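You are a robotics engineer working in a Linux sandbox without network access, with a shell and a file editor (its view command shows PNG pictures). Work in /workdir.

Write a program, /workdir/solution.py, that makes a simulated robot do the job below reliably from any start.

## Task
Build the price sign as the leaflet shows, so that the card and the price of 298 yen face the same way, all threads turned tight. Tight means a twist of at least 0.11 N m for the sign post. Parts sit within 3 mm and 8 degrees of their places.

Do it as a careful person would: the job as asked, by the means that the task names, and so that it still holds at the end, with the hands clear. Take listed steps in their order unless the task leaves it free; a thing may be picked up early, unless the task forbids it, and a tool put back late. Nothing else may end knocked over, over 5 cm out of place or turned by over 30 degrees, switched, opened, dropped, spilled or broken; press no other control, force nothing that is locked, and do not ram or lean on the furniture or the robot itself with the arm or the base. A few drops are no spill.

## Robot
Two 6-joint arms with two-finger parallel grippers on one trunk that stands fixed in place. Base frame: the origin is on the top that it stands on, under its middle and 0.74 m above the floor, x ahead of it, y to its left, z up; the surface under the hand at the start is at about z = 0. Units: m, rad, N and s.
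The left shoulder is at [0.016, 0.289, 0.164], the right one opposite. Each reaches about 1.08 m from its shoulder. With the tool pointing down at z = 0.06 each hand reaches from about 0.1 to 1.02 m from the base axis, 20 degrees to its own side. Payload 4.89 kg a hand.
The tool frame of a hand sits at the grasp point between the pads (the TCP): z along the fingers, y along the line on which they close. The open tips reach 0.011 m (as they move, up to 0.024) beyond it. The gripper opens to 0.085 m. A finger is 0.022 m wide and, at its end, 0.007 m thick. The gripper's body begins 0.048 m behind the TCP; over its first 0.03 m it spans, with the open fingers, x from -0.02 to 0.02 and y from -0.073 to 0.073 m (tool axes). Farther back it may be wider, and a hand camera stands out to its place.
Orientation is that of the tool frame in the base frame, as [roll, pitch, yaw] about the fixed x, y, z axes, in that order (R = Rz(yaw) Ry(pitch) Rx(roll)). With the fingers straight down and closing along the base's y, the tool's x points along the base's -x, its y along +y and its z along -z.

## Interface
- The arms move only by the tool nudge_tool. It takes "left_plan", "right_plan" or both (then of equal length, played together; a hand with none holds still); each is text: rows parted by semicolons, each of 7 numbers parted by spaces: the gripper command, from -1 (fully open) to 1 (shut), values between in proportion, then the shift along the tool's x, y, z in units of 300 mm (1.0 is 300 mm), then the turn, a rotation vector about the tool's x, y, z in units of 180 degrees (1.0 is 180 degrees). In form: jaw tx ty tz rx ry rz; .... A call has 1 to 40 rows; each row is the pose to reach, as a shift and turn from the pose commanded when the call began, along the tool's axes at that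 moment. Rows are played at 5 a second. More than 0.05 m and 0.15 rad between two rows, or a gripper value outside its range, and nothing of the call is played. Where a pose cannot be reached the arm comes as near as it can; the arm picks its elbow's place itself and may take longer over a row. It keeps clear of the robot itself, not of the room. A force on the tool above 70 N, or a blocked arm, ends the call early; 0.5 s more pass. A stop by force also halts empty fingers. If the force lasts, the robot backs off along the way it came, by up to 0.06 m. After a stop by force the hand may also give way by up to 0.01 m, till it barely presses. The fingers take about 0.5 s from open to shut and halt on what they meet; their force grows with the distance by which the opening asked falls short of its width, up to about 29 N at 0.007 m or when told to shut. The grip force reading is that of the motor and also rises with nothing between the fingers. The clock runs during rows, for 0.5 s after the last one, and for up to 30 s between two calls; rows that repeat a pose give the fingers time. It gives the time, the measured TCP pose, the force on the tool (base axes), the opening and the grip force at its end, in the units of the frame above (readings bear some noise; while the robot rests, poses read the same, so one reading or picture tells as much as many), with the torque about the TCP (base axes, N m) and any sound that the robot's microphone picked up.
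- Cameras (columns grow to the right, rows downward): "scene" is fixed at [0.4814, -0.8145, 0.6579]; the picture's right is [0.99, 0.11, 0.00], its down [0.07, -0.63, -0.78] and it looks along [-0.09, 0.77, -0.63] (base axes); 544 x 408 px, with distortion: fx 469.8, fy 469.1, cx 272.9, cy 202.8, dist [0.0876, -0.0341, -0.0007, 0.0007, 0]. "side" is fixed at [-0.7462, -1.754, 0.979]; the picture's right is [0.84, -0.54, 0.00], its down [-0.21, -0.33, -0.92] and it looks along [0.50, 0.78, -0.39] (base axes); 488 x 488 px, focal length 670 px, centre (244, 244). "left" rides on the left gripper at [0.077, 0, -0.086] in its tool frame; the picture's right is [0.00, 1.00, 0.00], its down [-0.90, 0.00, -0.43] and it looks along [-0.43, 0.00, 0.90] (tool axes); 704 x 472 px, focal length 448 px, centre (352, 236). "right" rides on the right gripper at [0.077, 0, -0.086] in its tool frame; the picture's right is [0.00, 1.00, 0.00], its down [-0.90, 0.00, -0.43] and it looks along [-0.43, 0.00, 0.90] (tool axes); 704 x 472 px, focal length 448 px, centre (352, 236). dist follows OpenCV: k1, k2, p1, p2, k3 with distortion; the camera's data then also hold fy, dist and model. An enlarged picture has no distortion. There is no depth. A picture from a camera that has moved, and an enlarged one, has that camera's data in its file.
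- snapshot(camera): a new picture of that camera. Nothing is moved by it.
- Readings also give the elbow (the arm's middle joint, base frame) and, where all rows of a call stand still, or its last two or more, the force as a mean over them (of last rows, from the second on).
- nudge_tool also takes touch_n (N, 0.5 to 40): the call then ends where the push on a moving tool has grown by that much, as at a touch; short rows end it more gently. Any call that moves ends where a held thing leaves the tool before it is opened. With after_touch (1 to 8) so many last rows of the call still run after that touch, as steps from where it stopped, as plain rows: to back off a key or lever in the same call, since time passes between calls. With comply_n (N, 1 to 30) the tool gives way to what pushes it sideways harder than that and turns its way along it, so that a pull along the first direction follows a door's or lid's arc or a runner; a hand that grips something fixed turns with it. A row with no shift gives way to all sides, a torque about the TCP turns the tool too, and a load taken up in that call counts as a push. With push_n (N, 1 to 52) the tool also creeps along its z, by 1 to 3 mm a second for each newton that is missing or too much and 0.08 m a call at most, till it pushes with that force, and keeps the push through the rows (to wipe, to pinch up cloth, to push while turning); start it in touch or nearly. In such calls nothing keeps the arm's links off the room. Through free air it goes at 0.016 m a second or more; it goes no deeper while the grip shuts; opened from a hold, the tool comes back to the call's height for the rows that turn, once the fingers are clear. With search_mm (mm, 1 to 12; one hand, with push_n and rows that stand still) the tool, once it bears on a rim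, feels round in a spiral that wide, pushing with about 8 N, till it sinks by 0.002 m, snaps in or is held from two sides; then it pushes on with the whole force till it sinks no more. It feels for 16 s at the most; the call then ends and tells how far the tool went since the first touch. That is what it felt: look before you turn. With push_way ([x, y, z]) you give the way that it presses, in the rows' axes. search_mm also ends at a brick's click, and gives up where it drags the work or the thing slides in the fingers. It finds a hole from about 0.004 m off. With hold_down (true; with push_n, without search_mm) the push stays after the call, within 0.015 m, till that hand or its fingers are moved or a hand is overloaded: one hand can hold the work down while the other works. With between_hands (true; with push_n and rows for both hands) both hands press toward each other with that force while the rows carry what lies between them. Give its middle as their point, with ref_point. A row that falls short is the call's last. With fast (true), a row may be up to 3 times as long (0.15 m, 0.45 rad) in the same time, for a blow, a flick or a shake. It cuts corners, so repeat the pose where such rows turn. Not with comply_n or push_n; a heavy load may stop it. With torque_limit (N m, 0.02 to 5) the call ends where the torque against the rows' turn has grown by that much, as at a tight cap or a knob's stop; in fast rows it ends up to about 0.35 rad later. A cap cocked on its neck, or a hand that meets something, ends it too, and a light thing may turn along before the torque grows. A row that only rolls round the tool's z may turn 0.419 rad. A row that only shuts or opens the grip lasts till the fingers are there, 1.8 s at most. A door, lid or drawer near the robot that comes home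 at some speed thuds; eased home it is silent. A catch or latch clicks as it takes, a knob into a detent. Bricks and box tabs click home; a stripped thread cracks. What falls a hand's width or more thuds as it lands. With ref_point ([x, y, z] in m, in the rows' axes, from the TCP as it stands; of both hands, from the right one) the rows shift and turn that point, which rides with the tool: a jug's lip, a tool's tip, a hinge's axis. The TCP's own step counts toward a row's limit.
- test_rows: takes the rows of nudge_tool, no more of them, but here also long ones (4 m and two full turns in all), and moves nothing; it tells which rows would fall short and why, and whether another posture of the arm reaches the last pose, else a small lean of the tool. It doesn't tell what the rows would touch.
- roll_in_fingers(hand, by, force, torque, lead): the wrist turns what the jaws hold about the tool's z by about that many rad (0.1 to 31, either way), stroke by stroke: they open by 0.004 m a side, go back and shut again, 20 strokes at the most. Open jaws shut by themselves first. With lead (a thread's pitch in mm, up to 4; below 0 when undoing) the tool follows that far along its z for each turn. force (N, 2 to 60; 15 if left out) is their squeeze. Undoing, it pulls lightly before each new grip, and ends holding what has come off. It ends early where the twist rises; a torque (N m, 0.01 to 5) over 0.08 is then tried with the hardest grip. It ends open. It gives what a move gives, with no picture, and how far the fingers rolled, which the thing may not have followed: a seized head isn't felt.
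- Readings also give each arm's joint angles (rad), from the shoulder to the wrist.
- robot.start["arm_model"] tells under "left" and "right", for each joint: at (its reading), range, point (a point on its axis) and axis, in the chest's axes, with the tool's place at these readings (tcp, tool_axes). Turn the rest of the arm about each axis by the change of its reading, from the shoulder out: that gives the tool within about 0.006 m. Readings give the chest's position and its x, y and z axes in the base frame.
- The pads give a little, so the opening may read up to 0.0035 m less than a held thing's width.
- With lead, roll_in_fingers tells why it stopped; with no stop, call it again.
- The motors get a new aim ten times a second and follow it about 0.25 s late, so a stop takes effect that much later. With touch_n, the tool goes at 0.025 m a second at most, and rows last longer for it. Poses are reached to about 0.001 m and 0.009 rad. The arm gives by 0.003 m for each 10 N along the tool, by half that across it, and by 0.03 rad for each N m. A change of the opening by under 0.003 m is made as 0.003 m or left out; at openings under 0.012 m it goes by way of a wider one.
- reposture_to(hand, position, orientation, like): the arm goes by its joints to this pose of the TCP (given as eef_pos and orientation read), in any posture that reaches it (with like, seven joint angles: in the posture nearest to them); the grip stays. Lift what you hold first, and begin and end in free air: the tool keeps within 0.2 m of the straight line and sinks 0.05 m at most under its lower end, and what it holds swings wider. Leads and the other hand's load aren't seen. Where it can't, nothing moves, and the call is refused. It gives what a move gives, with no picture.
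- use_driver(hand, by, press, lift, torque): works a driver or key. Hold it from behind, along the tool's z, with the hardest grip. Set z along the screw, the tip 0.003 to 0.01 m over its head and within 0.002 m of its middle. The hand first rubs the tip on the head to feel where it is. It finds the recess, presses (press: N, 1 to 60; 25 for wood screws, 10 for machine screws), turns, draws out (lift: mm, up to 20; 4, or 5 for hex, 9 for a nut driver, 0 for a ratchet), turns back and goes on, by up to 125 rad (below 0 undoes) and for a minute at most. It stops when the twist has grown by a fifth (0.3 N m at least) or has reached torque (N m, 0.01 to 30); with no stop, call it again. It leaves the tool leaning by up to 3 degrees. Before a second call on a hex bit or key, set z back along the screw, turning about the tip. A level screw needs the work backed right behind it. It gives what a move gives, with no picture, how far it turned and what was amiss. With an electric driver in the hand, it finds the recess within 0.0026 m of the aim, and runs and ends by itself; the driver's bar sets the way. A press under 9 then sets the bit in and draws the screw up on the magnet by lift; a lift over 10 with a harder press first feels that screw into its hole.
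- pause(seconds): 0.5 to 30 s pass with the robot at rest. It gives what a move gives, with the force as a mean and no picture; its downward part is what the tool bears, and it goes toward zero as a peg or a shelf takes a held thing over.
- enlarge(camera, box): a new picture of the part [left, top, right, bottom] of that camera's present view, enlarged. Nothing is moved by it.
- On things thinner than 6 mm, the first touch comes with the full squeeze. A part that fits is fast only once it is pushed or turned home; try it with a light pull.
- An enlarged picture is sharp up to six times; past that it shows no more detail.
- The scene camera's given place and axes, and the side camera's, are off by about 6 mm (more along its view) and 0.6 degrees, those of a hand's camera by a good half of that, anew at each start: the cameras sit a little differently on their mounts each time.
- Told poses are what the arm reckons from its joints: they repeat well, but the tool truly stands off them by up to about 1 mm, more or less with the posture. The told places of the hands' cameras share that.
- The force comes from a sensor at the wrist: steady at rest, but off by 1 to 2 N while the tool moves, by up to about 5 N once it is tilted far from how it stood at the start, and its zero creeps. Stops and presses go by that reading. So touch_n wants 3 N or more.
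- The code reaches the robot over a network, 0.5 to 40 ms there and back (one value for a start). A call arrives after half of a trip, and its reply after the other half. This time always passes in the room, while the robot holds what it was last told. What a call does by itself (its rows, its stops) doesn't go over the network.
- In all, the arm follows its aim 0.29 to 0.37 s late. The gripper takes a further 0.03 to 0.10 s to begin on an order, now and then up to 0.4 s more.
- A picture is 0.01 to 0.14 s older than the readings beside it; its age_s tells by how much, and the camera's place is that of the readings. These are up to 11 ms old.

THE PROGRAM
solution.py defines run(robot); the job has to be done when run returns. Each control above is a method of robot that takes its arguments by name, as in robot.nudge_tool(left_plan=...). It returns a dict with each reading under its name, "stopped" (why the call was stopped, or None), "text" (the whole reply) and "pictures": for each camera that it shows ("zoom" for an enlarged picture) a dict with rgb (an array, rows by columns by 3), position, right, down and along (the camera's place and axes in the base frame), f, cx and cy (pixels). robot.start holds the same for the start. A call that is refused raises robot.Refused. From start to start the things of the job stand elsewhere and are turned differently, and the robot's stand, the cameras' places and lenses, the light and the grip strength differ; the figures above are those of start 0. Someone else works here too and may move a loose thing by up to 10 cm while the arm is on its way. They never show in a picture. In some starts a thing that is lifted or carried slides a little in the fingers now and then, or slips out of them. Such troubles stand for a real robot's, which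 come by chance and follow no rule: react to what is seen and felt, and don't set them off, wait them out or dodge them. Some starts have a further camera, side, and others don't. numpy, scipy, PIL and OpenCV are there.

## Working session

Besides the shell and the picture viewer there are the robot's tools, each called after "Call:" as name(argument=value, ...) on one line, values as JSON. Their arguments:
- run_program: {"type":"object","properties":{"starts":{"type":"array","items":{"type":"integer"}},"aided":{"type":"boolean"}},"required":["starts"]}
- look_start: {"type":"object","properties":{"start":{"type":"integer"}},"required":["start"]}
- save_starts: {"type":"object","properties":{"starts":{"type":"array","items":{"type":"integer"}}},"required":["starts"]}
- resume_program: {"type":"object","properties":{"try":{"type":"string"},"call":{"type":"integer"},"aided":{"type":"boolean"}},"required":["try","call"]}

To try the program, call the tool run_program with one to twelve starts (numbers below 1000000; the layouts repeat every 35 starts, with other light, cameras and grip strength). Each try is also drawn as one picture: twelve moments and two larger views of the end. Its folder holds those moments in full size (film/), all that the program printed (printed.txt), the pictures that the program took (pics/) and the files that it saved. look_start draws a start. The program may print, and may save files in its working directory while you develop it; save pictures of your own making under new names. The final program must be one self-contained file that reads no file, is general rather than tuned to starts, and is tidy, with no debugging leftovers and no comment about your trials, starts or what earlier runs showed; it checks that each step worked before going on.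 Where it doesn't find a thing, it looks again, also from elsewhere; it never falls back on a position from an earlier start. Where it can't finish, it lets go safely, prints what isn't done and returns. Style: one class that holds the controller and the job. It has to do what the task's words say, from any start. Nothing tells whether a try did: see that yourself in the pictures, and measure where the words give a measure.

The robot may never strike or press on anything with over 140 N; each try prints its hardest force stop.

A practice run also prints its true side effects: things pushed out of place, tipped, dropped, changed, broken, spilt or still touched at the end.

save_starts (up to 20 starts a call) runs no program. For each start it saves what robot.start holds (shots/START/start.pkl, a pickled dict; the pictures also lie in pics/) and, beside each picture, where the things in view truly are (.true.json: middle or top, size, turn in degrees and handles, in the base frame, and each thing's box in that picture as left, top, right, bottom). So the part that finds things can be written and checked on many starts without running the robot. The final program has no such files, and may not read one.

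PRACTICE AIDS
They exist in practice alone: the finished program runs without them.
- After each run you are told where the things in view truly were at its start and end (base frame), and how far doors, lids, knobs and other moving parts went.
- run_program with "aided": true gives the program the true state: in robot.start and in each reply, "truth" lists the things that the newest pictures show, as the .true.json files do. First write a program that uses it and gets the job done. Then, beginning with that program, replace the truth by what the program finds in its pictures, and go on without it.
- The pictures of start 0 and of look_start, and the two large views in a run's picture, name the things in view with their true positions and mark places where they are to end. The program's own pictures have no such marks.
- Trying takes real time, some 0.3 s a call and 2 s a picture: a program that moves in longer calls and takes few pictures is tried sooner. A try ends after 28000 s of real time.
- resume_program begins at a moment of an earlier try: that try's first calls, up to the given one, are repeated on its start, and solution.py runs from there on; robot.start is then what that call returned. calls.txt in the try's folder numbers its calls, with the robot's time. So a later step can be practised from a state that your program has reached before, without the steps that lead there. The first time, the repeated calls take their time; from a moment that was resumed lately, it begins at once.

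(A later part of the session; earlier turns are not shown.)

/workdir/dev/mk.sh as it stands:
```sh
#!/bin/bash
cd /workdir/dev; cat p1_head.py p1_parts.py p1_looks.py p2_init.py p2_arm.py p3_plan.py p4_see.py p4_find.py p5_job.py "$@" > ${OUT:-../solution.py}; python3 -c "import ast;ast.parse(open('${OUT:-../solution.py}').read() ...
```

```bash
cd /workdir; cat dev/p5_job.py; cat dev/x_log.py
```

```text
    # ------------------------------------------------------------------ taking

    def look_at_part(self, hand, part):
        """Measures anew where the part stands; tells whether it is about where it was thought to be."""
        views, holder = [self.picture(hand)], part.holder
        if holder:
            fit = self.locate(views, holder.kind, holder.pose, self.looseness(holder.kind, 0.002), 0.004, holder)
            if fit.count > 40 and fit.share < 0.25:
                return False
        freedom = np.array(self.looseness(part.kind, 0.002))
        if part.kind in ("tile", "card"):
            freedom[[1, 3]] = 0.0007, 0.025
        fit = self.locate(views, part.kind, part.pose, freedom, 0.005, part)
        if fit.share > SURE:
            self.place(part, fit.pose @ turn(x=-rotation_vector(inverse(part.pose) @ fit.pose)[0]))
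        return fit.share > SURE

    def approach(self, part, target):
        """Brings a hand just over the part and looks at it on the way; begins anew if it is not there any more."""
        for _ in range(5):
            way = self.choose_grasp(part, target.holder.pose @ target.seat)
            hand, grasp = way.hand, part.pose @ inverse(way.grip)
            self.make_way(hand, way.park)
            self.set_opening(hand, GRIPS[part.kind].opening)
            self.travel(hand, self.stand_off(grasp))
            if self.look_at_part(hand, part):
                grasp = part.pose @ inverse(way.grip)
                self.follow(hand, self.through([self.aim[hand], self.stand_off(grasp), shift(z=0.03) @ grasp], 0.03))
                if self.look_at_part(hand, part):
                    return way
                self.go(hand, self.stand_off(grasp))
            self.seek(part, [part.home] if part.home else [])
        raise Trouble(f"the {part.name} is never where it was seen")

    def take(self, part, target):
        """Lifts the part; tells with which hand, and whether that grip can mount it."""
        way = self.approach(part, target)
        hand, grasp = way.hand, part.pose @ inverse(way.grip)
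        if self.play(hand, self.line(self.aim[hand], grasp, 0.005) + [grasp], touch_n=8):
            raise Trouble(f"the fingers met something on their way to the {part.name}")
        self.move_fingers(hand, 0)
        self.held[hand], part.holder = part, None
        part.grip = self.squared(inverse(self.tool(hand)) @ part.pose, part.kind)
        self.check_hold(hand)
        part.first = part.grip, self.see_load([self.picture(hand)], hand, part.grip)
        self.go(hand, shift(z=0.03) @ grasp, 0.012)
        self.check_hold(hand)
        return hand, way.direct

    @staticmethod
    def squared(grip, kind):
        """The grip as the pads make it: the part midway between them and flush with them."""
        side = np.array([0, 1.0 if kind in ROUND_KINDS else np.sign(grip[1, 1]), 0])
        axis = unit(grip[:3, 2] * [1, 0, 1])
        square = shift(grip[0, 3], 0, grip[2, 3])
        square[:3, :3] = np.c_[np.cross(side, axis), side, axis]
        return square

    def check_hold(self, hand):
        part = self.held[hand]
        if abs(self.opening(hand) - GRIPS[part.kind].width) > 0.003:
            raise Trouble(f"the {part.name} is not between the fingers")

    def see_load(self, views, hand, grip, reach=0.003):
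        """Fits the held part to the pictures, from this grip; the fit tells the grip that they show."""
        part, tool = self.held[hand], self.tool(hand)
        fit = self.locate(views, part.kind, tool @ grip, (0.003, 0.0004, 0.006, 0.006, 0.04, 0.003), reach, part,
                          (0, 0, GRIPS[part.kind].height))
        fit.grip = inverse(tool) @ fit.pose
        return fit

    def find_load(self, views, hand):
        """The best fit of a held part that may have slid down or swung between the pads."""
        part, tool = self.held[hand], self.tool(hand)
        pinch, fits = shift(z=GRIPS[part.kind].height), []
        swings = (0,) if part.kind in ROUND_KINDS else (0, 0.12, -0.12, 0.3, -0.3)
        for drop, swing in product(np.arange(-0.005, 0.03, 0.005), swings):
            if swing == 0 or abs(drop) < 0.001:
                guess = shift(z=-drop) @ tool @ part.grip @ pinch @ turn(y=swing) @ inverse(pinch)
                fits.append(self.see_load(views, hand, inverse(tool) @ guess, 0.004 + 0.03 * abs(swing)))
                fits[-1].rating = fits[-1].share - 2 * abs(drop) - 0.1 * abs(swing)
        return max(fits, key=lambda fit: fit.rating)

    def look_at_load(self, view, hand):
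        """Compares the held part with how it looked when it was taken; tells whether it surely still sits so."""
        part = self.held[hand]
        self.check_hold(hand)
        grip, first = part.first
        fit = self.see_load([view], hand, first.grip)
        change = inverse(first.grip) @ fit.grip
        if (fit.share > max(first.share - 0.15, 0.4) and np.abs(change[:3, 3]).max() < 0.0015
                and np.linalg.norm(rotation_vector(change)) < 0.02):
            part.grip = shift(y=fit.grip[1, 3] - grip[1, 3]) @ grip
            return fit.doubt[0] < 0.002
        fit = self.find_load([view], hand)
        if fit.share > SURE and part.kind != "card":
            part.grip = fit.grip @ inverse(first.grip) @ grip
        return False

    def second_look(self, view, hand, place, final):
        """Measures the held part from the side with the other hand's camera, against what it is to go on."""
        part, other = self.held[hand], OTHER[hand]
        part.pose, outline = self.tool(hand) @ part.grip, self.corners(part.kind)
        points = np.vstack([moved(part.pose, outline[outline[:, 2] < 0.02] * 1.05), moved(shift(z=place.entry + 0.001) @ final, outline[outline[:, 2] == 0])])
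        sides = [self.vantage(other, points, side * self.aim[hand][:3, 1], [self.aim[hand], final @ inverse(part.grip)], ()) for side in (1, -1)]
        tool = max(sides, key=lambda option: option[0])[1]
        if tool is None:
            return
        self.set_opening(other, FULL_OPENING)
        self.travel(other, tool)
        side_view = self.picture(other)
        fit = self.locate_with_load([side_view], place.holder, (0.002, 0.002, 0.001, 0, 0, 0.005), 0.004)
        if fit.share > 0.4:
            side_view.tool = place.holder.pose @ inverse(fit.pose) @ side_view.tool
        fit = self.find_load([side_view], hand)
        if fit.share > 0.4:
            part.grip = self.squared(fit.grip, part.kind)
            part.first = part.grip, self.see_load([view], hand, part.grip)

    # ------------------------------------------------------------------ putting in place

    def sight(self, view, place, seat):
        """Where the held part is home, measured on the thing that it is to go on."""
        holder, base = place.holder, place.base
        fit = self.locate_with_load([view], holder, (0.002, 0.002, 0.001, 0, 0, 0.015), 0.005)
        if fit.share < 0.3:
            raise Trouble(f"the {holder.name} is not where it was")
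        self.place(holder, self.at_height(fit.pose, 0))
        frame = fit.pose
        if base is not holder:
            freedom = (0.0007, 0.0007, 0.0005, 0.025 * (base.kind == "card"), 0, 0.005 * (base.kind != "post"))
            fit = self.locate([view], base.kind, frame @ base.seat, freedom, 0.004 if base.kind == "card" else 0.002, base)
            if fit.share > 0.4:
                frame = fit.pose @ inverse(base.seat)
        mouth = moved(frame @ seat, [0, 0, place.entry])
        return flat(*mouth - place.entry * UP, heading(frame @ seat))

    def align(self, hand, pose):
        """Brings the held part to this pose as nearly as the arm's steps allow."""
        part = self.held[hand]
        self.go(hand, pose @ inverse(part.grip), 0.015)
        for _ in range(3):
            miss = (pose - self.tool(hand) @ part.grip)[:3, 3] * [1, 1, 0]
            if np.linalg.norm(miss) < 0.0005:
                break
            self.play(hand, [shift(*miss) @ self.aim[hand]] * 2)

    def height_over(self, hand, goal):
        return (self.tool(hand) @ self.held[hand].grip)[2, 3] - goal[2, 3]

    def lower(self, hand, goal, force):
        """Lowers the held part, slowly where it may meet something, till it bears; tells how far above the goal."""
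        for beyond in (0.003, 0.006, 0.009):
            way, drops = self.height_over(hand, goal) + beyond, [0.0]
            while drops[-1] < way:
                drops.append(drops[-1] + (0.005 if 0.008 < drops[-1] < way - 0.016 else 0.002))
            stopped = self.play(hand, [shift(z=-min(drop, way)) @ self.aim[hand] for drop in drops[1:] + [way]], touch_n=force)
            self.check_hold(hand)
            if stopped or self.height_over(hand, goal) + beyond > 0.0015:
                break
        return self.height_over(hand, goal)

    def insert(self, hand, goal, entry):
        """Feels the held part into its seat; tells whether it got there."""
        part = self.held[hand]
        enough = 0.0065 if part.kind == "post" else 0.0025
        for x, y in [(0, 0), (0, 1), (0, -1), (1.5, 0), (-1.5, 0)]:
            self.align(hand, shift(z=entry + 0.004) @ goal @ shift(x * 0.001, y * 0.001))
            for force in (5, 10):
                if self.lower(hand, goal, force) < enough:
                    return True
            self.go(hand, shift(z=entry + 0.004 - self.height_over(hand, goal)) @ self.aim[hand], 0.01)
        return False

    def put(self, hand, place):
        """Carries the held part to a place and puts it in by sight and touch; gives its pose there."""
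        part = self.held[hand]
        angle, _ = self.placing(hand, part, part.grip, place.holder.pose @ place.seat, GRIPS[part.kind].turns)
        seat = place.seat @ turn(z=angle)
        self.travel(hand, shift(z=place.entry + 0.06) @ place.holder.pose @ seat @ inverse(part.grip))
        self.park(OTHER[hand])
        view = self.picture(hand)
        self.look_at_load(view, hand)
        goal = self.sight(view, place, seat)
        for attempt in range(3):
            self.go(hand, shift(z=place.entry + 0.03) @ goal @ inverse(part.grip), 0.02)
            view = self.picture(hand)
            is_sure = self.look_at_load(view, hand)
            goal = self.sight(view, place, seat)
            if (attempt or not is_sure) and part.kind not in ("post", "tube"):
                self.second_look(view, hand, place, goal)
            if self.insert(hand, goal, place.entry):
                return goal
        raise Trouble(f"the {part.name} does not go into its place")

    def let_go(self, hand, pose, holder=None):
        """Opens the fingers and draws back from the part, which stays at this pose."""
        part, self.held[hand] = self.held[hand], None
        part.holder = holder
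        self.place(part, pose)
        self.move_fingers(hand, GRIPS[part.kind].width + 0.014)
        self.go(hand, self.aim[hand] @ shift(z=-0.06), 0.02)

    def set_aside(self, hand, target):
        """Stands the held part on the table, to take it anew."""
        part = self.held[hand]
        self.look_at_load(self.picture(hand), hand)
        spot = self.free_spot(hand, part, target.holder.pose @ target.seat)
        self.travel(hand, shift(z=0.05) @ spot @ inverse(part.grip))
        self.look_at_load(self.picture(hand), hand)
        self.go(hand, shift(z=0.01) @ spot @ inverse(part.grip), 0.02)
        self.lower(hand, spot, 4)
        self.let_go(hand, spot)

    # ------------------------------------------------------------------ screwing a post on

    def run_down(self, hand):
        """Rolls the post's rod between the fingers till its thread is snug."""
        for _ in range(4):
            reply = self.robot.roll_in_fingers(hand=hand, by=12.0, force=20, torque=0.09, lead=1.25)
            self.reading = reply
            self.aim[hand] = self.tool(hand)
            self.set_opening(hand, self.opening(hand))
            if reply["stopped"]:
                return
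        raise Trouble("the post's thread does not take")

    def sleeve_grip(self, post):
        """The hand, its park for the other arm and its pose on the post's thick sleeve that leave most room to turn."""
        def rating(option):
            hand, bearing, tool = option
            poses = [self.about(post, -angle) @ tool @ shift(z=-back) for angle in (0, 0.3, 0.6) for back in (0, 0.03, 0.07)]
            gap = min(self.work_gap(hand, pose, 0.045, self.park_pose(OTHER[hand], bearing), post) for pose in poses)
            return min(gap, 0.012) + 0.002 * (hand == self.busy) + 0.001 * bearing - 0.003 * np.abs(rotation_vector(inverse(tool) @ self.aim[hand])[2])
        centre = shift(*post.pose[:3, 3] + 0.026 * UP)
        tools = [centre @ turn(z=yaw) @ turn(y=-0.66) @ DOWN @ shift(0.004, 0, -PINCH_DEPTH) for yaw in np.arange(24) * np.pi / 12]
        return max(product(HANDS, PARKS, tools), key=rating)

    @staticmethod
    def about(post, angle):
        return shift(*post.pose[:3, 3]) @ turn(z=angle) @ shift(*-post.pose[:3, 3])

    def twist(self, hand, post):
        """The torque that the post puts on the hand, about the post's axis."""
        lever = self.tool(hand)[:3, 3] - post.pose[:3, 3]
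        return self.reading[hand + "_torque"][2] + np.cross(lever, self.force(hand))[2]

    def mean_twist(self, hand, post, count):
        twists = [self.twist(hand, post)]
        for _ in range(count - 1):
            self.reading = self.robot.pause(seconds=0.5)
            twists.append(self.twist(hand, post))
        return np.mean(twists)

    def tighten(self, post):
        """Turns the post tight by its sleeve, which gives the fingers more hold than the rod, and measures the twist."""
        for _ in range(4):
            hand, bearing, tool = self.sleeve_grip(post)
            self.make_way(hand, bearing)
            self.set_opening(hand, 0.045)
            self.travel(hand, tool @ shift(z=-0.07))
            self.go(hand, tool @ shift(z=-0.03), 0.02)
            if self.play(hand, self.line(self.aim[hand], tool, 0.005) + [tool], touch_n=8):
                raise Trouble("the fingers met something on their way to the post's sleeve")
            zero, twists = self.mean_twist(hand, post, 6), []
            self.move_fingers(hand, 0)
            for angle in np.arange(1, 16) * 0.04:
                self.play(hand, [self.about(post, -angle) @ tool] * 3)
                twists.append(self.mean_twist(hand, post, 2) - zero)
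                if twists[-1] > TIGHT and self.mean_twist(hand, post, 4) - zero > TIGHT:
                    break
            self.move_fingers(hand, 0.045)
            self.go(hand, self.aim[hand] @ shift(z=-0.07), 0.02)
            if len(twists) < 15 or np.mean(twists[-4:]) > 0.135:
                return
        raise Trouble("the post does not get tight")

    # ------------------------------------------------------------------ the job

    def is_home(self, part, place):
        off = inverse(place.seat) @ part.seat if part.holder is place.holder else shift(1)
        return np.abs(off[:3, 3]).max() < 0.003 and off[2, 2] > np.cos(0.07)

    def check_seat(self, hand, part):
        """Looks whether the part that was let go still sits where it was put."""
        fit = self.locate([self.picture(hand)], part.kind, part.pose, (0.001, 0.001, 0.001, 0.02, 0.01, 0.005), 0.004, part)
        if fit.share < 0.4 or np.abs((fit.pose - part.pose)[:3, 3]).max() > 0.003:
            raise Trouble(f"the {part.name} did not stay in its place")

    def try_mounting(self, part, target):
        for _ in range(3):
            hand, direct = self.take(part, target)
            if direct:
                break
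            self.set_aside(hand, target)
        else:
            raise Trouble(f"no grip on the {part.name} suits its place")
        goal = self.put(hand, target)
        if part.kind == "post":
            self.run_down(hand)
        self.let_go(hand, self.at_height(goal, target.seat[2, 3]), self.sign)
        self.check_seat(hand, part)

    def free_hands(self, target):
        """After a mishap: puts down what is still held and draws the hand back."""
        hand = self.busy
        part = self.held[hand]
        self.play(hand, [self.aim[hand]] * 3)
        if part and abs(self.opening(hand) - GRIPS[part.kind].width) < 0.003:
            if part.home:
                return self.let_go(hand, self.put(hand, part.home), part.home.holder)
            return self.set_aside(hand, target)
        if part:
            self.held[hand], part.pose = None, self.at_height(self.tool(hand) @ part.grip, 0)
            self.move_fingers(hand, GRIPS[part.kind].opening)
        if self.aim[hand][2, 3] < 0.25:
            self.go(hand, self.aim[hand] @ shift(z=-0.05), 0.02)

    def mount(self, name, x, height, entry, base):
        """One step of the leaflet, tried anew after each mishap."""
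        seat = shift(x, 0, height)
        bases = [thing for thing in self.things if thing.name == base and self.sign in (thing, thing.holder)]
        base = min(bases, key=lambda thing: apart(thing.pose, self.sign.pose @ seat))
        target = Record(holder=self.sign, seat=seat, entry=entry, base=base)
        loose = [thing for thing in self.things if thing.name == name and thing.holder is not self.sign]
        part = min(loose, key=lambda thing: apart(thing.pose, self.sign.pose @ seat))
        for _ in range(6):
            try:
                self.try_mounting(part, target)
                break
            except Trouble as trouble:
                print(f"{trouble}; looking again")
                self.free_hands(target)
                self.seek(part, [target] + ([part.home] if part.home else []))
                if self.is_home(part, target):
                    break
        else:
            raise Trouble(f"the {name} could not be mounted")
        if name == "post":
            self.tighten(part)

    def build(self):
        self.survey()
        for step in STEPS:
            self.mount(*step)
        for hand in HANDS:
            self.park(hand)


import pickle, traceback, time
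NAMES = {'sign foot': 'foot', 'sign post': 'post', 'black price rail': 'black rail', 'red card rail': 'red rail', 'two tile': 'tile 2', 'nine tile': 'tile 9', 'eight tile': 'tile 8', 'five tile': 'tile 5',
         'yen tile': 'tile yen', 'spacer tube': 'tube', 'red end cap': 'cap', 'croquette card': 'card', 'orange offer flag': 'flag', 'peg block': 'peg block', 'tile rack': 'tile rack', 'card rack': 'card rack', 'price sign leaflet': 'leaflet'}
def true_thing(t):
    name = NAMES.get(t['name'])
    if name is None: return None
    pose = flat(*t['centre'][:2], t['foot_top_z'][0], np.radians(t['yaw']))
    if name == 'leaflet': pose = pose @ shift(y=-0.0965)
    return Record(name=name, kind='tile' if name.startswith('tile ') and name != 'tile rack' else name, pose=pose, seat=None, holder=None, grip=None, tilt=t['tilt'], centre=np.array(t['centre']))
def mm(v): return '[' + ' '.join('%.1f' % (a * 1000) for a in np.ravel(v)) + ']'
class Spy:
    def __init__(s, robot): s.r = robot; s.start = robot.start; s.truth = []; s.n = 0
    def __getattr__(s, name):
        def call(**k):
            out = getattr(s.r, name)(**k); s.n += 1
            if name in ('snapshot', 'enlarge'): s.truth = out.get('truth') or []
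            s.last = out
            return out
        return call
class Logged(SignBuilder):
    def __init__(self, robot):
        super().__init__(Spy(robot)); self.n = 0; self.logf = open('log.txt', 'w'); self.tag = 'survey'
    def log(self, *a): print('%.0f c%d v%d' % (self.reading['clock'], self.robot.n, self.n - 1), *a, file=self.logf, flush=True)
    def true(self, kind, pose): return min([t for t in map(true_thing, self.robot.truth) if t and t.kind == kind], key=lambda t: np.linalg.norm((t.pose - pose)[:3, 3]), default=None)
    def err(self, kind, pose):
        t = self.true(kind, pose)
        return '' if t is None else 'true-est %s tilt %s' % (mm(pose[:3, :3].T @ (t.centre - moved(pose, [0, 0, self.corners(kind)[:, 2].max() / 2]))), t.tilt)
    def picture(self, hand, window=None):
        v = super().picture(hand, window); name = 'v%03d_%s' % (self.n, self.tag.replace(' ', '')); self.n += 1
        cv2.imwrite(name + '.png', v.rgb[:, :, ::-1].astype(np.uint8))
        strip = lambda t: {k: (getattr(x, 'name', 1) if isinstance(x, Record) else x) for k, x in vars(t).items() if k != 'first'}
        pickle.dump(dict(hand=hand, tool=v.tool, f=v.f, cx=v.centre[0] + .5, cy=v.centre[1] + .5, opening=self.opening(hand), other_opening=self.opening(OTHER[hand]), aims={h: self.tool(h) for h in HANDS},
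            things=[strip(t) for t in self.things], held=self.held[self.busy] and strip(self.held[self.busy]), busy=self.busy, truth=self.robot.truth, mounts=self.mounts, greys=self.greys), open(name + '.pkl', 'wb'))
        return v
    def tagged(self, tag, f, *a):
        old, self.tag = self.tag, tag
        try: return f(*a)
        finally: self.tag = old
    def fit(self, *a, **k):
        self.last = super().fit(*a, **k); self.fits.append(self.last); return self.last
    fits = []
    def shares(self):
        s = ' '.join('%.2f/%d' % (f.share, f.count) for f in self.fits[-3:]); self.fits = []; return s
    def search(self, views, kind, *a):
        out = super().search(views, kind, *a); self.shares()
        self.log('  search', kind, len(views), [('%.2f/%.2f' % (f.score, f.share), f.pose[:2, 3].round(3).tolist()) for f in out[:2]]); return out
    def read(self, parts):
        self.tagged('read', super().read, parts); self.log('read', self.shares(), [round(float(p.print.mean()), 2) for p in parts])
        pickle.dump([p.print for p in parts], open('print_%s.pk' % parts[0].kind, 'wb'))
    def seek(self, thing, places=()):
        self.log('SEEK', thing.name); was = thing.pose
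        self.tagged(thing.name + '_seek', super().seek, thing, places); self.shares()
        self.log('SOUGHT', thing.name, was[:3, 3].round(3), '->', thing.pose[:3, 3].round(3), 'up %.2f' % thing.pose[2, 2], 'on', thing.holder and thing.holder.name, self.err(thing.kind, thing.pose))
    def look_at_part(self, h, part):
        was = part.pose; self.fits = []; ok = self.tagged(part.name + '_look', super().look_at_part, h, part)
        self.log('  look', 'ok' if ok else 'NOTSEEN', self.shares(), mm((inverse(was) @ part.pose)[:2, 3]), self.err(part.kind, part.pose)); return ok
    def take(self, part, target): return self.tagged(part.name + '_first', super().take, part, target)
    def put(self, h, place): return self.tagged(self.held[h].name + '_held', super().put, h, place)
    def look_at_load(self, view, h):
        part = self.held[h]; g = part.grip; self.fits = []; sure = super().look_at_load(view, h); n = len(self.fits); f = self.fits[0]; c = inverse(part.first[1].grip) @ f.grip
        self.log('  load', 'sure' if sure else 'same' if n == 1 else 'CHANGED', '%.2f->%.2f' % (part.first[1].share, f.share), mm(c[:3, 3]), 'pitch %.1f' % np.degrees(rotation_vector(c)[1]), 'set', mm((inverse(g) @ part.grip)[:3, 3]), '%.1f' % np.degrees(rotation_vector(inverse(g) @ part.grip)[1]), self.err(part.kind, self.tool(h) @ part.grip)); self.fits = []; return sure
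    def second_look(self, view, h, place, final):
        part = self.held[h]; g = part.grip; self.fits = []; self.tagged(part.name + '_side', super().second_look, view, h, place, final)
        self.log('  side', '%.2f %.2f' % (self.fits[0].share, max(f.share for f in self.fits[1:-1])) if len(self.fits) > 2 else 'NO VIEW', 'set', mm((inverse(g) @ part.grip)[:3, 3]), '%.1f' % np.degrees(rotation_vector(inverse(g) @ part.grip)[1]), self.err(part.kind, self.tool(h) @ part.grip)); self.fits = []
    def sight(self, view, place, seat):
        was = place.holder.pose @ seat; self.fits = []; goal = super().sight(view, place, seat)
        self.log('  sight', self.shares(), mm((inverse(was) @ goal)[:3, 3])); return goal
    def choose_grasp(self, part, goal):
        way = super().choose_grasp(part, goal)
        self.log('grasp', part.name, way.hand, 'tilt %.0f' % np.degrees(np.arccos(-way.grip[2, 2].clip(-1, 1))), 'gap %.3f' % way.gap, 'direct' if way.direct else 'ASIDE'); return way
    def play(self, hand, poses, **options):
        stopped = super().play(hand, poses, **options)
        if stopped and 'as much as was asked' not in stopped: self.log('  STOP', stopped[:110])
        sound = {k: v for k, v in self.reading.items() if 'sound' in k or 'heard' in k or 'mic' in k}
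        if sound: self.log('  SOUND', sound)
        return stopped
    def align(self, h, pose):
        super().align(h, pose); self.log('  aligned', mm((inverse(pose) @ self.tool(h) @ self.held[h].grip)[:2, 3]))
    def lower(self, h, goal, force):
        left = super().lower(h, goal, force); self.log('  lowered', force, 'left %.1f' % (left * 1000), 'F', self.force(h), 'stop' if self.reading['stopped'] else '', 'grip', self.reading[h + '_grip_force']); return left
    def mean_twist(self, h, post, count):
        t = super().mean_twist(h, post, count); self.tw.append(t); return t
    def tighten(self, post):
        self.tw = []
        try: super().tighten(post)
        finally: self.log('  tight', self.busy, ' '.join('%.2f' % (t - self.tw[0]) for t in self.tw[1:]))
    def run_down(self, h):
        z = self.tool(h)[2, 3]; super().run_down(h); self.log('  rundown', mm(self.tool(h)[2, 3] - z), self.reading['stopped'][:60])
    def check_seat(self, h, part):
        self.fits = []
        try: self.tagged(part.name + '_after', super().check_seat, h, part)
        finally: f = self.last; self.log('  SEAT', part.name, self.shares(), mm((inverse(part.pose) @ f.pose)[:3, 3]), self.err(part.kind, part.pose))
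    def free_hands(self, target):
        self.log('TROUBLE', traceback.format_exc().splitlines()[-1][-150:]); super().free_hands(target)
def run(robot):
    b = Logged(robot)
    try: b.build(); b.log('DONE cpu %.0f' % time.process_time())
    except Exception:
        b.log('FAIL', traceback.format_exc().splitlines()[-1], [l.split(', in ')[-1] + l.split('line')[1].split(',')[0] for l in traceback.format_exc().splitlines() if ', in ' in l])
        robot.pause(seconds=1); b.tag = 'fail'; b.picture(b.busy)
```

```bash
cd /workdir/dev; ./mk.sh x_log.py; ls ../runs | tail -5; python3 -m pyflakes ../solution.py 2>&1 | head
```

```text
016_start5
016_start6
016_start7
016_start8
016_start9
python3.13: No module named pyflakes
```

Call:
run_program(starts=[0,2], aided=true)

```text
start 0: the program ran to its end; ended at 431 s after 155 calls; force stops 0; side effects: none; picture: runs/017_start0/film.png
truly, at the start (base frame, m): spacer tube middle [0.399, -0.116, 0.026], turned -67.0 degrees; red end cap middle [0.259, -0.307, 0.013], turned 79.0 degrees; spacer tube middle [0.276, -0.398, 0.026], turned -49.0 degrees; red end cap middle [0.441, -0.404, 0.013], turned 87.0 degrees; black price rail middle [0.102, 0.205, 0.011], turned -38.0 degrees; red card rail middle [0.159, -0.022, 0.011], turned -102.0 degrees; yen tile middle [0.288, 0.361, 0.034], turned -102.0 degrees; eight tile middle [0.267, 0.263, 0.034], turned -102.0 degrees; two tile middle [0.257, 0.214, 0.034], turned -102.0 degrees; nine tile middle [0.246, 0.165, 0.034], turned -102.0 degrees; croquette card middle [0.494, 0.186, 0.051], turned -94.0 degrees; orange offer flag middle [0.199, -0.269, 0.033], turned -168.0 degrees; sign post middle [0.376, -0.266, 0.088], turned 77.0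 degrees; sign post middle [0.357, -0.343, 0.088], turned 77.0 degrees; price sign leaflet middle [0.603, -0.205, 0.133], turned -94.0 degrees; card rack middle [0.495, 0.186, 0.01], turned -94.0 degrees
truly, at the end (base frame, m): spacer tube middle [0.399, -0.116, 0.026], turned -67.0 degrees; red end cap middle [0.259, -0.307, 0.013], turned 79.0 degrees; spacer tube middle [0.276, -0.398, 0.026], turned -49.0 degrees; red end cap middle [0.441, -0.404, 0.013], turned 87.0 degrees; black price rail middle [0.396, 0.324, 0.011], turned -94.0 degrees; red card rail middle [0.159, -0.022, 0.011], turned -102.0 degrees; yen tile middle [0.288, 0.361, 0.034], turned -102.0 degrees; eight tile middle [0.267, 0.263, 0.034], turned -102.0 degrees; two tile middle [0.257, 0.214, 0.034], turned -102.0 degrees; nine tile middle [0.246, 0.165, 0.034], turned -102.0 degrees; croquette card middle [0.494, 0.186, 0.051], turned -94.0 degrees; orange offer flag middle [0.199, -0.269, 0.033], turned -168.0 degrees; sign post middle [0.31, 0.065, 0.086], turned 113.0 degrees; sign post middle [0.311, -0.145, 0.086], turned 112.0 degrees; five tile middle [0.278, 0.312, 0.034], turned -102.0 degrees; tile rack middle [0.267, 0.263, 0.01], turned -102.0 degrees
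the foot is not where it was; looking again

start 2: the program ran to its end; ended at 526 s after 175 calls; force stops 0; side effects: none; picture: runs/017_start2/film.png
truly, at the start (base frame, m): spacer tube middle [0.254, 0.071, 0.026], turned -137.0 degrees; red end cap middle [0.149, -0.272, 0.013], turned 55.0 degrees; spacer tube middle [0.254, -0.061, 0.026], turned -138.0 degrees; red end cap middle [0.478, -0.349, 0.013], turned 105.0 degrees; black price rail middle [0.157, 0.187, 0.011], turned 86.0 degrees; red card rail middle [0.139, -0.096, 0.011], turned -120.0 degrees; yen tile middle [0.319, 0.503, 0.034], turned -84.0 degrees; eight tile middle [0.329, 0.404, 0.034], turned -84.0 degrees; two tile middle [0.333, 0.354, 0.034], turned -84.0 degrees; nine tile middle [0.338, 0.304, 0.034], turned -84.0 degrees; croquette card middle [0.468, 0.393, 0.051], turned -53.0 degrees; orange offer flag middle [0.278, -0.109, 0.033], turned -180.0 degrees; sign post middle [0.471, -0.046, 0.088], turned 86.0 degrees; sign post middle [0.465, -0.126, 0.088], turned 86.0 degrees; price sign leaflet middle [0.639, -0.072, 0.133], turned -84.0 degrees; card rack middle [0.469, 0.394, 0.01], turned -53.0 degrees
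truly, at the end (base frame, m): spacer tube middle [0.254, 0.071, 0.026], turned -137.0 degrees; red end cap middle [0.149, -0.272, 0.013], turned 55.0 degrees; spacer tube middle [0.254, -0.061, 0.026], turned -138.0 degrees; red end cap middle [0.478, -0.349, 0.013], turned 105.0 degrees; black price rail middle [0.157, 0.187, 0.011], turned 86.0 degrees; red card rail middle [0.139, -0.096, 0.011], turned -120.0 degrees; yen tile middle [0.319, 0.503, 0.034], turned -84.0 degrees; eight tile middle [0.329, 0.404, 0.034], turned -84.0 degrees; two tile middle [0.333, 0.354, 0.034], turned -84.0 degrees; nine tile middle [0.338, 0.304, 0.034], turned -84.0 degrees; croquette card middle [0.468, 0.393, 0.051], turned -53.0 degrees; orange offer flag middle [0.278, -0.109, 0.033], turned -180.0 degrees; sign post middle [0.366, 0.214, 0.086], turned -107.0 degrees; sign post middle [0.465, -0.126, 0.088], turned 86.0 degrees; card rack middle [0.469, 0.394, 0.01], turned -53.0 degrees; five tile middle [0.324, 0.453, 0.034], turned -84.0 degrees
the post's thread does not take; looking again
the post is nowhere to be seen; looking again
```

```bash
cd /workdir/runs; cut -c1-220 017_start0/log.txt; echo; cut -c1-220 017_start2/log.txt | tail -n +14
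```

```text
41 c29 v15   search foot 8 [('0.92/0.96', [0.309, -0.039])]
41 c29 v15   search tile rack 8 [('0.63/0.94', [0.266, 0.264]), ('0.46/0.44', [0.487, 0.218])]
41 c29 v15   search card rack 8 [('0.73/0.94', [0.493, 0.187]), ('0.66/0.45', [0.142, -0.677])]
41 c29 v15   search peg block 8 [('0.82/0.85', [0.366, -0.305]), ('0.56/0.47', [0.113, -0.677])]
41 c29 v15   search red rail 8 [('0.84/1.00', [0.158, -0.021])]
41 c29 v15   search black rail 8 [('0.70/0.95', [0.101, 0.205]), ('0.38/0.35', [0.605, -0.142])]
41 c29 v15   search leaflet 8 [('0.43/0.68', [0.507, -0.199]), ('0.72/0.26', [-0.043, 0.287])]
41 c29 v15   search post 8 [('0.51/0.97', [0.357, -0.343]), ('0.45/0.97', [0.375, -0.265])]
41 c29 v15   search post 8 [('0.45/0.97', [0.375, -0.265]), ('0.61/0.52', [0.275, -0.397])]
41 c29 v15   search flag 8 [('0.67/0.99', [0.199, -0.268])]
41 c29 v15   search cap 8 [('0.84/1.00', [0.441, -0.403]), ('0.84/1.00', [0.258, -0.306])]
41 c29 v15   search cap 8 [('0.84/1.00', [0.258, -0.306])]
41 c29 v15   search tube 8 [('0.64/0.93', [0.398, -0.116]), ('0.61/0.94', [0.275, -0.397])]
41 c29 v15   search tube 8 [('0.61/0.94', [0.275, -0.397]), ('0.29/0.35', [0.494, 0.133])]
76 c31 v16 read 0.69/43 1.00/43 1.00/43 [0.28, 0.41, 0.45, 0.39, 0.43]
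79 c33 v17 read 1.00/88 [0.27]
79 c33 v17 grasp post left tilt 0 gap 0.040 direct
86 c36 v18   look ok 0.97/119 1.00/51 [-0.1 -0.1] true-est [-0.5 1.1 0.5] tilt 0
88 c38 v19   look ok 0.93/103 1.00/51 [-0.1 0.4] true-est [-0.4 0.7 0.5] tilt 0
102 c45 v21   load sure 0.98->1.00 [-0.3 0.2 0.6] pitch -0.2 set [0.0 -0.3 0.0] 0.0 true-est [1.0 -0.1 0.4] tilt 0
102 c45 v21   sight 0.81/202 [1.5 0.3 -3.0]
104 c47 v22   load sure 0.98->0.98 [-0.4 0.3 1.4] pitch -0.5 set [0.0 0.1 0.0] 0.0 true-est [0.6 -0.1 -0.0] tilt 0
104 c47 v22   sight 0.49/184 [0.4 -0.1 -2.7]
105 c48 v22   aligned [-0.3 -0.2]
107 c49 v22   lowered 5 left 6.4 F [ 0.  -0.2 -2. ] stop grip 28.7
188 c51 v22   rundown [-5.1] the twist at the wrist rose to the torque asked for
192 c54 v23   SEAT post 1.00/52 [-1.6 -0.0 0.3] true-est [-0.5 -0.2 0.5] tilt 0
225 c76 v23   tight left 0.05 0.14 0.14 0.25 0.19
225 c76 v23 grasp post right tilt 0 gap 0.095 direct
237 c80 v24   look ok 1.00/124 1.00/52 [-0.1 0.4] true-est [-0.2 -0.2 0.5] tilt 0
239 c82 v25   look ok 0.73/125 0.98/52 [-0.2 -0.0] true-est [0.1 -0.2 0.5] tilt 0
249 c88 v27   load CHANGED 0.94->0.39 [0.7 0.1 -0.1] pitch -0.5 set [0.5 0.8 -27.7] 1.3 true-est [0.3 -0.5 -0.0] tilt 1
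249 c88 v27   sight 0.78/192 [0.5 0.7 -1.8]
251 c90 v28   load CHANGED 0.94->0.36 [0.6 0.1 -0.2] pitch -0.3 set [0.1 -0.0 -0.4] 0.1 true-est [0.1 -0.4 0.3] tilt 1
251 c90 v28   sight 0.73/192 [0.2 0.2 -1.6]
254 c92 v28   aligned [-0.3 0.2]
255 c93 v28   lowered 5 left 5.2 F [-0.4 -0.6  1. ] stop grip 28.8
338 c95 v28   rundown [-4.6] the twist at the wrist rose to the torque asked for
341 c98 v29   SEAT post 1.00/52 [-0.2 -0.5 0.0] true-est [-0.2 -1.0 0.5] tilt 0
395 c138 v29   tight right 0.02 0.12 0.01 0.12 0.15 0.18 0.14 0.12 0.19 0.13 0.16 0.20 0.18
395 c138 v29 grasp black rail right tilt 0 gap 0.025 direct
405 c141 v30   look ok 0.89/224 [0.6 -0.1] true-est [0.4 0.7 0.0] tilt 0
407 c143 v31   look ok 0.90/181 [0.4 -0.1] true-est [-0.0 0.8 0.0] tilt 0
420 c150 v33   load CHANGED 0.91->0.79 [-4.3 0.0 -7.8] pitch 3.1 set [4.2 -0.0 1.4] -4.2 true-est [-3.8 0.7 -2.9] tilt 0
420 c150 v33 TROUBLE <run_path>.Trouble: the foot is not where it was
423 c152 v34   load CHANGED 0.91->0.79 [-4.3 0.0 -7.9] pitch 3.1 set [-0.0 -0.0 0.2] 0.2 true-est [-3.8 0.7 -3.1] tilt 0
429 c153 v34   STOP stopped in row 20 (right hand): the held thing left the tool; the commanded pose is now the measured one
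429 c153 v34 FAIL <run_path>.Trouble: the right arm did not get there (stopped in row 20 (right hand): the held thing left the tool; the commanded pose is now the measured one) ['mount 1354', 'try_mounting 1323', 'put 14

36 c29 v15   search tube 8 [('0.58/0.90', [0.254, 0.071]), ('0.40/0.27', [0.431, 0.458])]
70 c31 v16 read 0.97/43 1.00/43 1.00/43 [0.27, 0.42, 0.46, 0.38, 0.43]
72 c33 v17 read 1.00/88 [0.26]
72 c33 v17 grasp post left tilt 0 gap 0.029 direct
76 c35 v18   look ok 0.98/120 1.00/51 [-0.4 0.1] true-est [-0.1 0.2 0.5] tilt 0
78 c37 v19   look ok 0.88/119 1.00/51 [0.1 0.1] true-est [-0.2 0.1 0.5] tilt 0
89 c43 v21   load sure 1.00->0.98 [-0.2 0.3 -0.1] pitch 0.1 set [0.0 0.1 0.0] 0.0 true-est [0.6 -0.2 -0.6] tilt 0
89 c43 v21   sight 0.78/180 [0.7 -0.1 -1.4]
91 c45 v22   load sure 1.00->0.98 [-0.1 0.3 0.2] pitch -0.0 set [0.0 -0.0 0.0] 0.0 true-est [-0.1 -0.3 -0.5] tilt 0
91 c45 v22   sight 0.52/136 [0.9 0.4 -4.1]
92 c46 v22   aligned [0.1 0.2]
94 c47 v22   lowered 5 left 8.1 F [-2.8 -0.1  0.3] stop grip 23.7
95 c48 v22   lowered 10 left 8.1 F [-3.5  1.1  1.7] stop grip 23.7
100 c53 v22   aligned [0.5 0.5]
101 c54 v22   lowered 5 left 8.3 F [-1.5 -0.1 -0.3] stop grip 24.3
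103 c55 v22   lowered 10 left 8.3 F [-0.4  0.6  0.8] stop grip 23.8
108 c60 v22   aligned [-0.2 -1.3]
109 c61 v22   lowered 5 left 15.2 F [0.2 0.2 0.2] stop grip 23.7
110 c62 v22   lowered 10 left 15.2 F [-0.2  0.3  0.1] stop grip 23.7
112 c64 v22   aligned [0.2 0.5]
113 c65 v22   lowered 5 left 7.9 F [ 1.4  4.2 -1.5] stop grip 23.6
115 c66 v22   lowered 10 left 7.9 F [0.3 4.5 1.4] stop grip 23.7
120 c71 v22   aligned [-0.5 0.4]
121 c72 v22   lowered 5 left 7.9 F [-0.3  2.6  0.5] stop grip 23.6
122 c73 v22   lowered 10 left 7.9 F [-0.4  4.5  1.3] stop grip 23.9
125 c76 v23   load sure 1.00->1.00 [0.1 0.7 0.2] pitch -0.2 set [0.0 0.4 0.0] 0.0 true-est [-0.3 -0.2 -0.2] tilt 0
125 c76 v23   sight 0.62/136 [-0.5 1.3 -4.1]
128 c78 v23   aligned [0.2 0.0]
129 c79 v23   lowered 5 left 7.9 F [-3.5  0.1  0.3] stop grip 23.5
130 c80 v23   lowered 10 left 7.9 F [-3.6  1.4  1.1] stop grip 23.9
135 c85 v23   aligned [-0.7 -0.3]
137 c86 v23   lowered 5 left 8.1 F [-0.2  0.3  0.1] stop grip 24.1
138 c87 v23   lowered 10 left 8.1 F [-0.3  0.   0.5] stop grip 23.7
143 c92 v23   aligned [0.5 -0.1]
144 c93 v23   lowered 5 left 15.3 F [0.  0.6 0.3] stop grip 23.6
145 c94 v23   lowered 10 left 15.2 F [0.2 0.1 0.5] stop grip 24.0
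149 c98 v23   aligned [-0.1 -0.0]
151 c99 v23   lowered 5 left 7.9 F [ 0.6  1.6 -2.2] stop grip 24.0
152 c100 v23   lowered 10 left 7.9 F [-0.3  1.3  1.3] stop grip 23.6
157 c105 v23   aligned [-0.1 -0.2]
158 c106 v23   lowered 5 left 8.0 F [ 0.3  6.1 -4. ] stop grip 23.5
160 c107 v23   lowered 10 left 8.0 F [-1.3  3.7 -1.1] stop grip 23.7
164 c112 v24   load CHANGED 1.00->1.00 [-0.4 -0.1 -2.9] pitch -0.2 set [-0.5 -0.6 -2.8] -0.2 true-est [0.7 -0.5 -0.4] tilt 1
164 c112 v24   sight 0.47/135 [0.6 -1.6 0.2]
168 c115 v24   aligned [-0.1 0.4]
170 c116 v24   lowered 5 left 0.2 F [-0.4  0.4  0.6] stop grip 24.2
347 c120 v24 TROUBLE <run_path>.Trouble: the post's thread does not take
351 c123 v24 SEEK post
357 c125 v25   search post 1 [('0.38/0.64', [0.367, 0.221]), ('0.27/0.20', [0.382, 0.288])]
364 c127 v26   search post 2 [('0.38/0.64', [0.367, 0.221]), ('0.68/0.00', [-0.048, 0.154])]
364 c127 v26 SOUGHT post [0.363 0.217 0.   ] -> [0.367 0.221 0.   ] up 1.00 on None true-est [1.2 6.7 10.5] tilt 0
364 c127 v26 grasp post left tilt 0 gap 0.064 direct
370 c129 v27   look NOTSEEN 0.15/52 [0.0 0.0] true-est [1.2 6.7 10.5] tilt 0
370 c129 v27 SEEK post
372 c131 v28   search post 1 [('0.39/0.63', [0.372, 0.215]), ('0.52/0.24', [0.521, 0.118])]
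380 c133 v29   search post 2 [('0.67/0.38', [-0.03, 0.215]), ('0.39/0.43', [-0.012, 0.17])]
387 c135 v30   search post 3 [('0.67/0.38', [-0.03, 0.215]), ('0.39/0.43', [-0.012, 0.17])]
391 c137 v31   search post 4 [('0.67/0.38', [-0.03, 0.215]), ('0.39/0.43', [-0.012, 0.17])]
395 c139 v32   search post 5 [('0.67/0.38', [-0.03, 0.215]), ('0.39/0.43', [-0.012, 0.17])]
400 c141 v33   search post 6 [('0.67/0.38', [-0.03, 0.215]), ('0.39/0.43', [-0.012, 0.17])]
408 c143 v34   search post 7 [('0.67/0.38', [-0.03, 0.215]), ('0.39/0.43', [-0.012, 0.17])]
420 c146 v35   search post 8 [('0.67/0.38', [-0.03, 0.215]), ('0.37/0.41', [0.54, 0.049])]
428 c148 v36   search post 9 [('0.67/0.38', [-0.03, 0.215]), ('0.37/0.41', [0.54, 0.049])]
437 c150 v37   search post 10 [('0.67/0.38', [-0.03, 0.215]), ('0.37/0.41', [0.54, 0.049])]
437 c150 v37 TROUBLE <run_path>.Trouble: the post is nowhere to be seen
443 c152 v37 SEEK post
450 c154 v38   search post 1 [('0.20/0.64', [0.364, 0.22])]
457 c156 v39   search post 2 [('0.32/0.44', [0.368, 0.21]), ('0.61/0.00', [-0.042, 0.179])]
457 c156 v39   search foot 2 [('0.79/0.69', [0.36, 0.134]), ('0.41/0.20', [0.359, 0.033])]
469 c159 v40   search post 3 [('0.50/0.32', [0.533, 0.116]), ('0.32/0.40', [0.364, 0.216])]
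473 c161 v41   search post 4 [('0.50/0.32', [0.533, 0.116]), ('0.32/0.38', [0.364, 0.216])]
483 c163 v42   search post 5 [('0.50/0.32', [0.533, 0.116]), ('0.32/0.38', [0.364, 0.216])]
488 c165 v43   search post 6 [('0.50/0.32', [0.533, 0.116]), ('0.32/0.38', [0.364, 0.216])]
497 c167 v44   search post 7 [('0.51/0.32', [0.554, -0.117]), ('0.36/0.38', [0.542, 0.017])]
503 c169 v45   search post 8 [('0.18/0.51', [0.273, -0.105]), ('0.51/0.32', [0.554, -0.117])]
512 c171 v46   search post 9 [('0.36/0.38', [0.542, 0.017]), ('0.32/0.38', [0.364, 0.216])]
521 c173 v47   search post 10 [('0.36/0.38', [0.542, 0.017]), ('0.32/0.38', [0.364, 0.216])]
521 c173 v47 FAIL <run_path>.Trouble: the post is nowhere to be seen ['mount 1354', 'try_mounting 1317', 'take 1431', 'tagged 1411', 'take 1062', 'approach 1057', 'seek 1426', 'tagged 1411', 'seek 1024', 'run 1471', 'bui
```

```bash
cd /workdir/dev; cat off.py; cat mont.py; cat t11.py | head -60
```

```text
"""Offline harness: rebuilds views from saved pictures."""
import sys,pickle,glob,time; sys.path[:0]=['/workdir/dev']
from lib import *
from mont import montage
np.set_printoptions(precision=2,suppress=True,linewidth=220)
RUNS=sorted(glob.glob('/workdir/runs/013_*'))+[d for d in sorted(glob.glob('/workdir/runs/016_*')) if not d.endswith('start1')]
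class Off(SignBuilder):
    def __init__(s,d,cal=True):
        s.d=d; s.mounts=dict.fromkeys(HANDS,CAMERA); s.greys=dict.fromkeys(HANDS,np.full(3,140.)); s.things=[]; s.held=dict.fromkeys(HANDS); s.sign=None
        s.files=[f for f in sorted(glob.glob(d+'/v*.pkl')) if 'hand' in pickle.load(open(f,'rb'))]
        if cal:
            import os
            if cal!='new' and os.path.exists(d+'/cal.pk'): s.mounts,s.greys=pickle.load(open(d+'/cal.pk','rb')); return
            vs=[s.load(f) for f in s.files if 'survey' in f or 'fing' in f]
            s.cal={h:s.calibrate(h,[v for v in vs if v.hand==h]) for h in HANDS}
            pickle.dump((s.mounts,s.greys),open(d+'/cal.pk','wb'))
    def tool(s,h): return s.p['tool'] if h==s.p['hand'] else s.p['aims'][h]
    def opening(s,h): return s.p['opening'] if h==s.p['hand'] else s.p.get('other_opening',0.085)
    def load(s,f):
        s.p=p=pickle.load(open(f,'rb')); p['rgb']=cv2.imread(f[:-4]+'.png')[:,:,::-1]
        h=p['hand']; v=s.view_from(h,p['tool'],p['aims'][OTHER[h]],p['opening']); v.rgb=p['rgb'].astype(np.float32); v.f=p['f']; v.centre=np.array([p['cx'],p['cy']])-0.5; v.p=p; v.name=f.split('/')[-1][:-4]; v.truth=[t for t in map(true_thing,p['truth'] or []) if t]; return v
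    def views(s,pat): return [s.load(f) for f in s.files if pat in f.split('/')[-1]]
    def draw(s,v,kind,pose,things=(),im=None,col=(0,255,0),k=2):
        if im is None: im=cv2.resize(v.rgb[:,:,::-1].astype(np.uint8),None,fx=k,fy=k,interpolation=cv2.INTER_CUBIC)
        for tint,pts,ways in s.edges(v,kind,pose,list(things)):
            for u in s.project(v,moved(pose,pts)): cv2.circle(im,tuple(int(a) for a in ((u+0.5)*k-0.5)*16),16,col,-1,cv2.LINE_AA,4)
        return im
import sys, cv2, numpy as np
def montage(out, files, cols=2, size=None, label=True):
    ims=[]
    for f in files:
        im=cv2.imread(f) if isinstance(f,str) else f.copy()
        if size is None: size=(im.shape[1],im.shape[0])
        im=cv2.resize(im,size,interpolation=cv2.INTER_AREA if im.shape[1]>size[0] else cv2.INTER_CUBIC)
        if label and isinstance(f,str): cv2.putText(im,f.split('/')[-1][:-4],(4,16),0,0.55,(255,0,255),1)
        ims.append(im)
    while len(ims)%cols: ims.append(np.zeros_like(ims[0]))
    cv2.imwrite(out,np.vstack([np.hstack(ims[i:i+cols]) for i in range(0,len(ims),cols)]))
if __name__=='__main__':
    a=sys.argv[1:]
    size=None
    if 'x' in a[2] and a[2][0].isdigit(): size=tuple(int(v) for v in a.pop(2).split('x'))
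    montage(a[0],a[2:],int(a[1]),size)
"""in-hand fits from perturbed starts against the truth"""
from off import *
import collections
R=collections.defaultdict(list); rng=np.random.default_rng(0)
for d in RUNS[int(sys.argv[1])::2]:
    o=Off(d)
    for v in o.views('_held.'):
        h=v.p['held']
        if not h: continue
        kind=h['kind']; pose=v.tool@h['grip']; t=min([t for t in v.truth if t.kind==kind],key=lambda t:np.linalg.norm((t.pose-pose)[:3,3]),default=None)
        if kind in ROUND_KINDS: pose=pose@turn(z=heading(inverse(pose)@v.tool@turn(z=np.pi/2))-np.pi/2)
        o.things=[x for x in v.truth if x is not t]; piv=(0,0,GRIPS[kind].height)
        fr=[.003,.0005,.008,.008,.05,.004]
        a=o.locate([v],kind,pose,fr,0.004,pivot=piv); b=o.locate([v],kind,shift(z=0.006)@pose,fr,0.008,pivot=piv)
        e=inverse(pose)@a.pose; e2=inverse(a.pose)@b.pose
        tz=(t.pose[2,3]-pose[2,3]) if t and t.tilt<2 else np.nan
        R[kind].append(np.r_[e[:2,3]*1000,(e[2,3]-tz)*1000,np.degrees(rotation_vector(e)[:2]),a.share,e2[[0,2],3]*1000,a.doubt[[0,2]]*1000,np.degrees(a.doubt[4]),tz*1000])
pickle.dump(dict(R),open('r%s.pk'%sys.argv[1],'wb'))
```

View /workdir/runs/017_start2/v022_post_held.png

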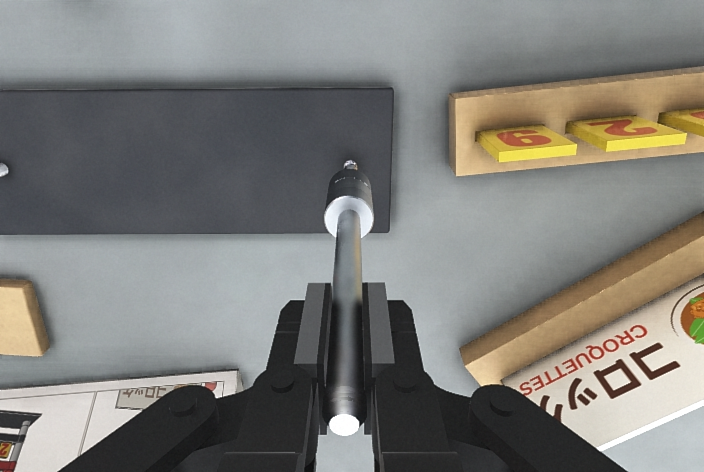

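View /workdir/runs/017_start0/v033_blackrail_held.png

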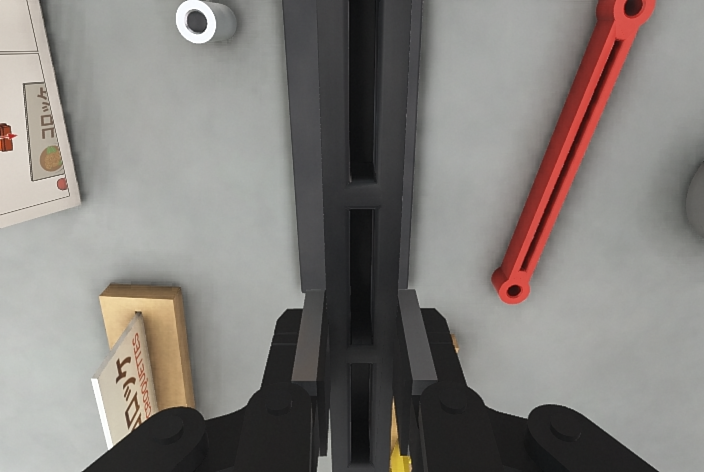

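```bash
cd /workdir/runs; grep -n -i "roll" 017_start2/calls.txt | cut -c1-400; grep -n -i "roll" 017_start0/calls.txt | cut -c1-400; grep -h -i "roll" 013_*/log.txt 016_*/log.txt | cut -c1-250 | head -20; grep -n "run_down\|roll_in" -A8 ../dev/x_truth.py | head -60
```

```text
117:117 208.3 s roll_in_fingers
118:118 254.2 s roll_in_fingers
119:119 300.4 s roll_in_fingers
120:120 347.3 s roll_in_fingers
50:50 146.4 s roll_in_fingers
51:51 188.4 s roll_in_fingers
94:94 295.1 s roll_in_fingers
95:95 338.1 s roll_in_fingers
```

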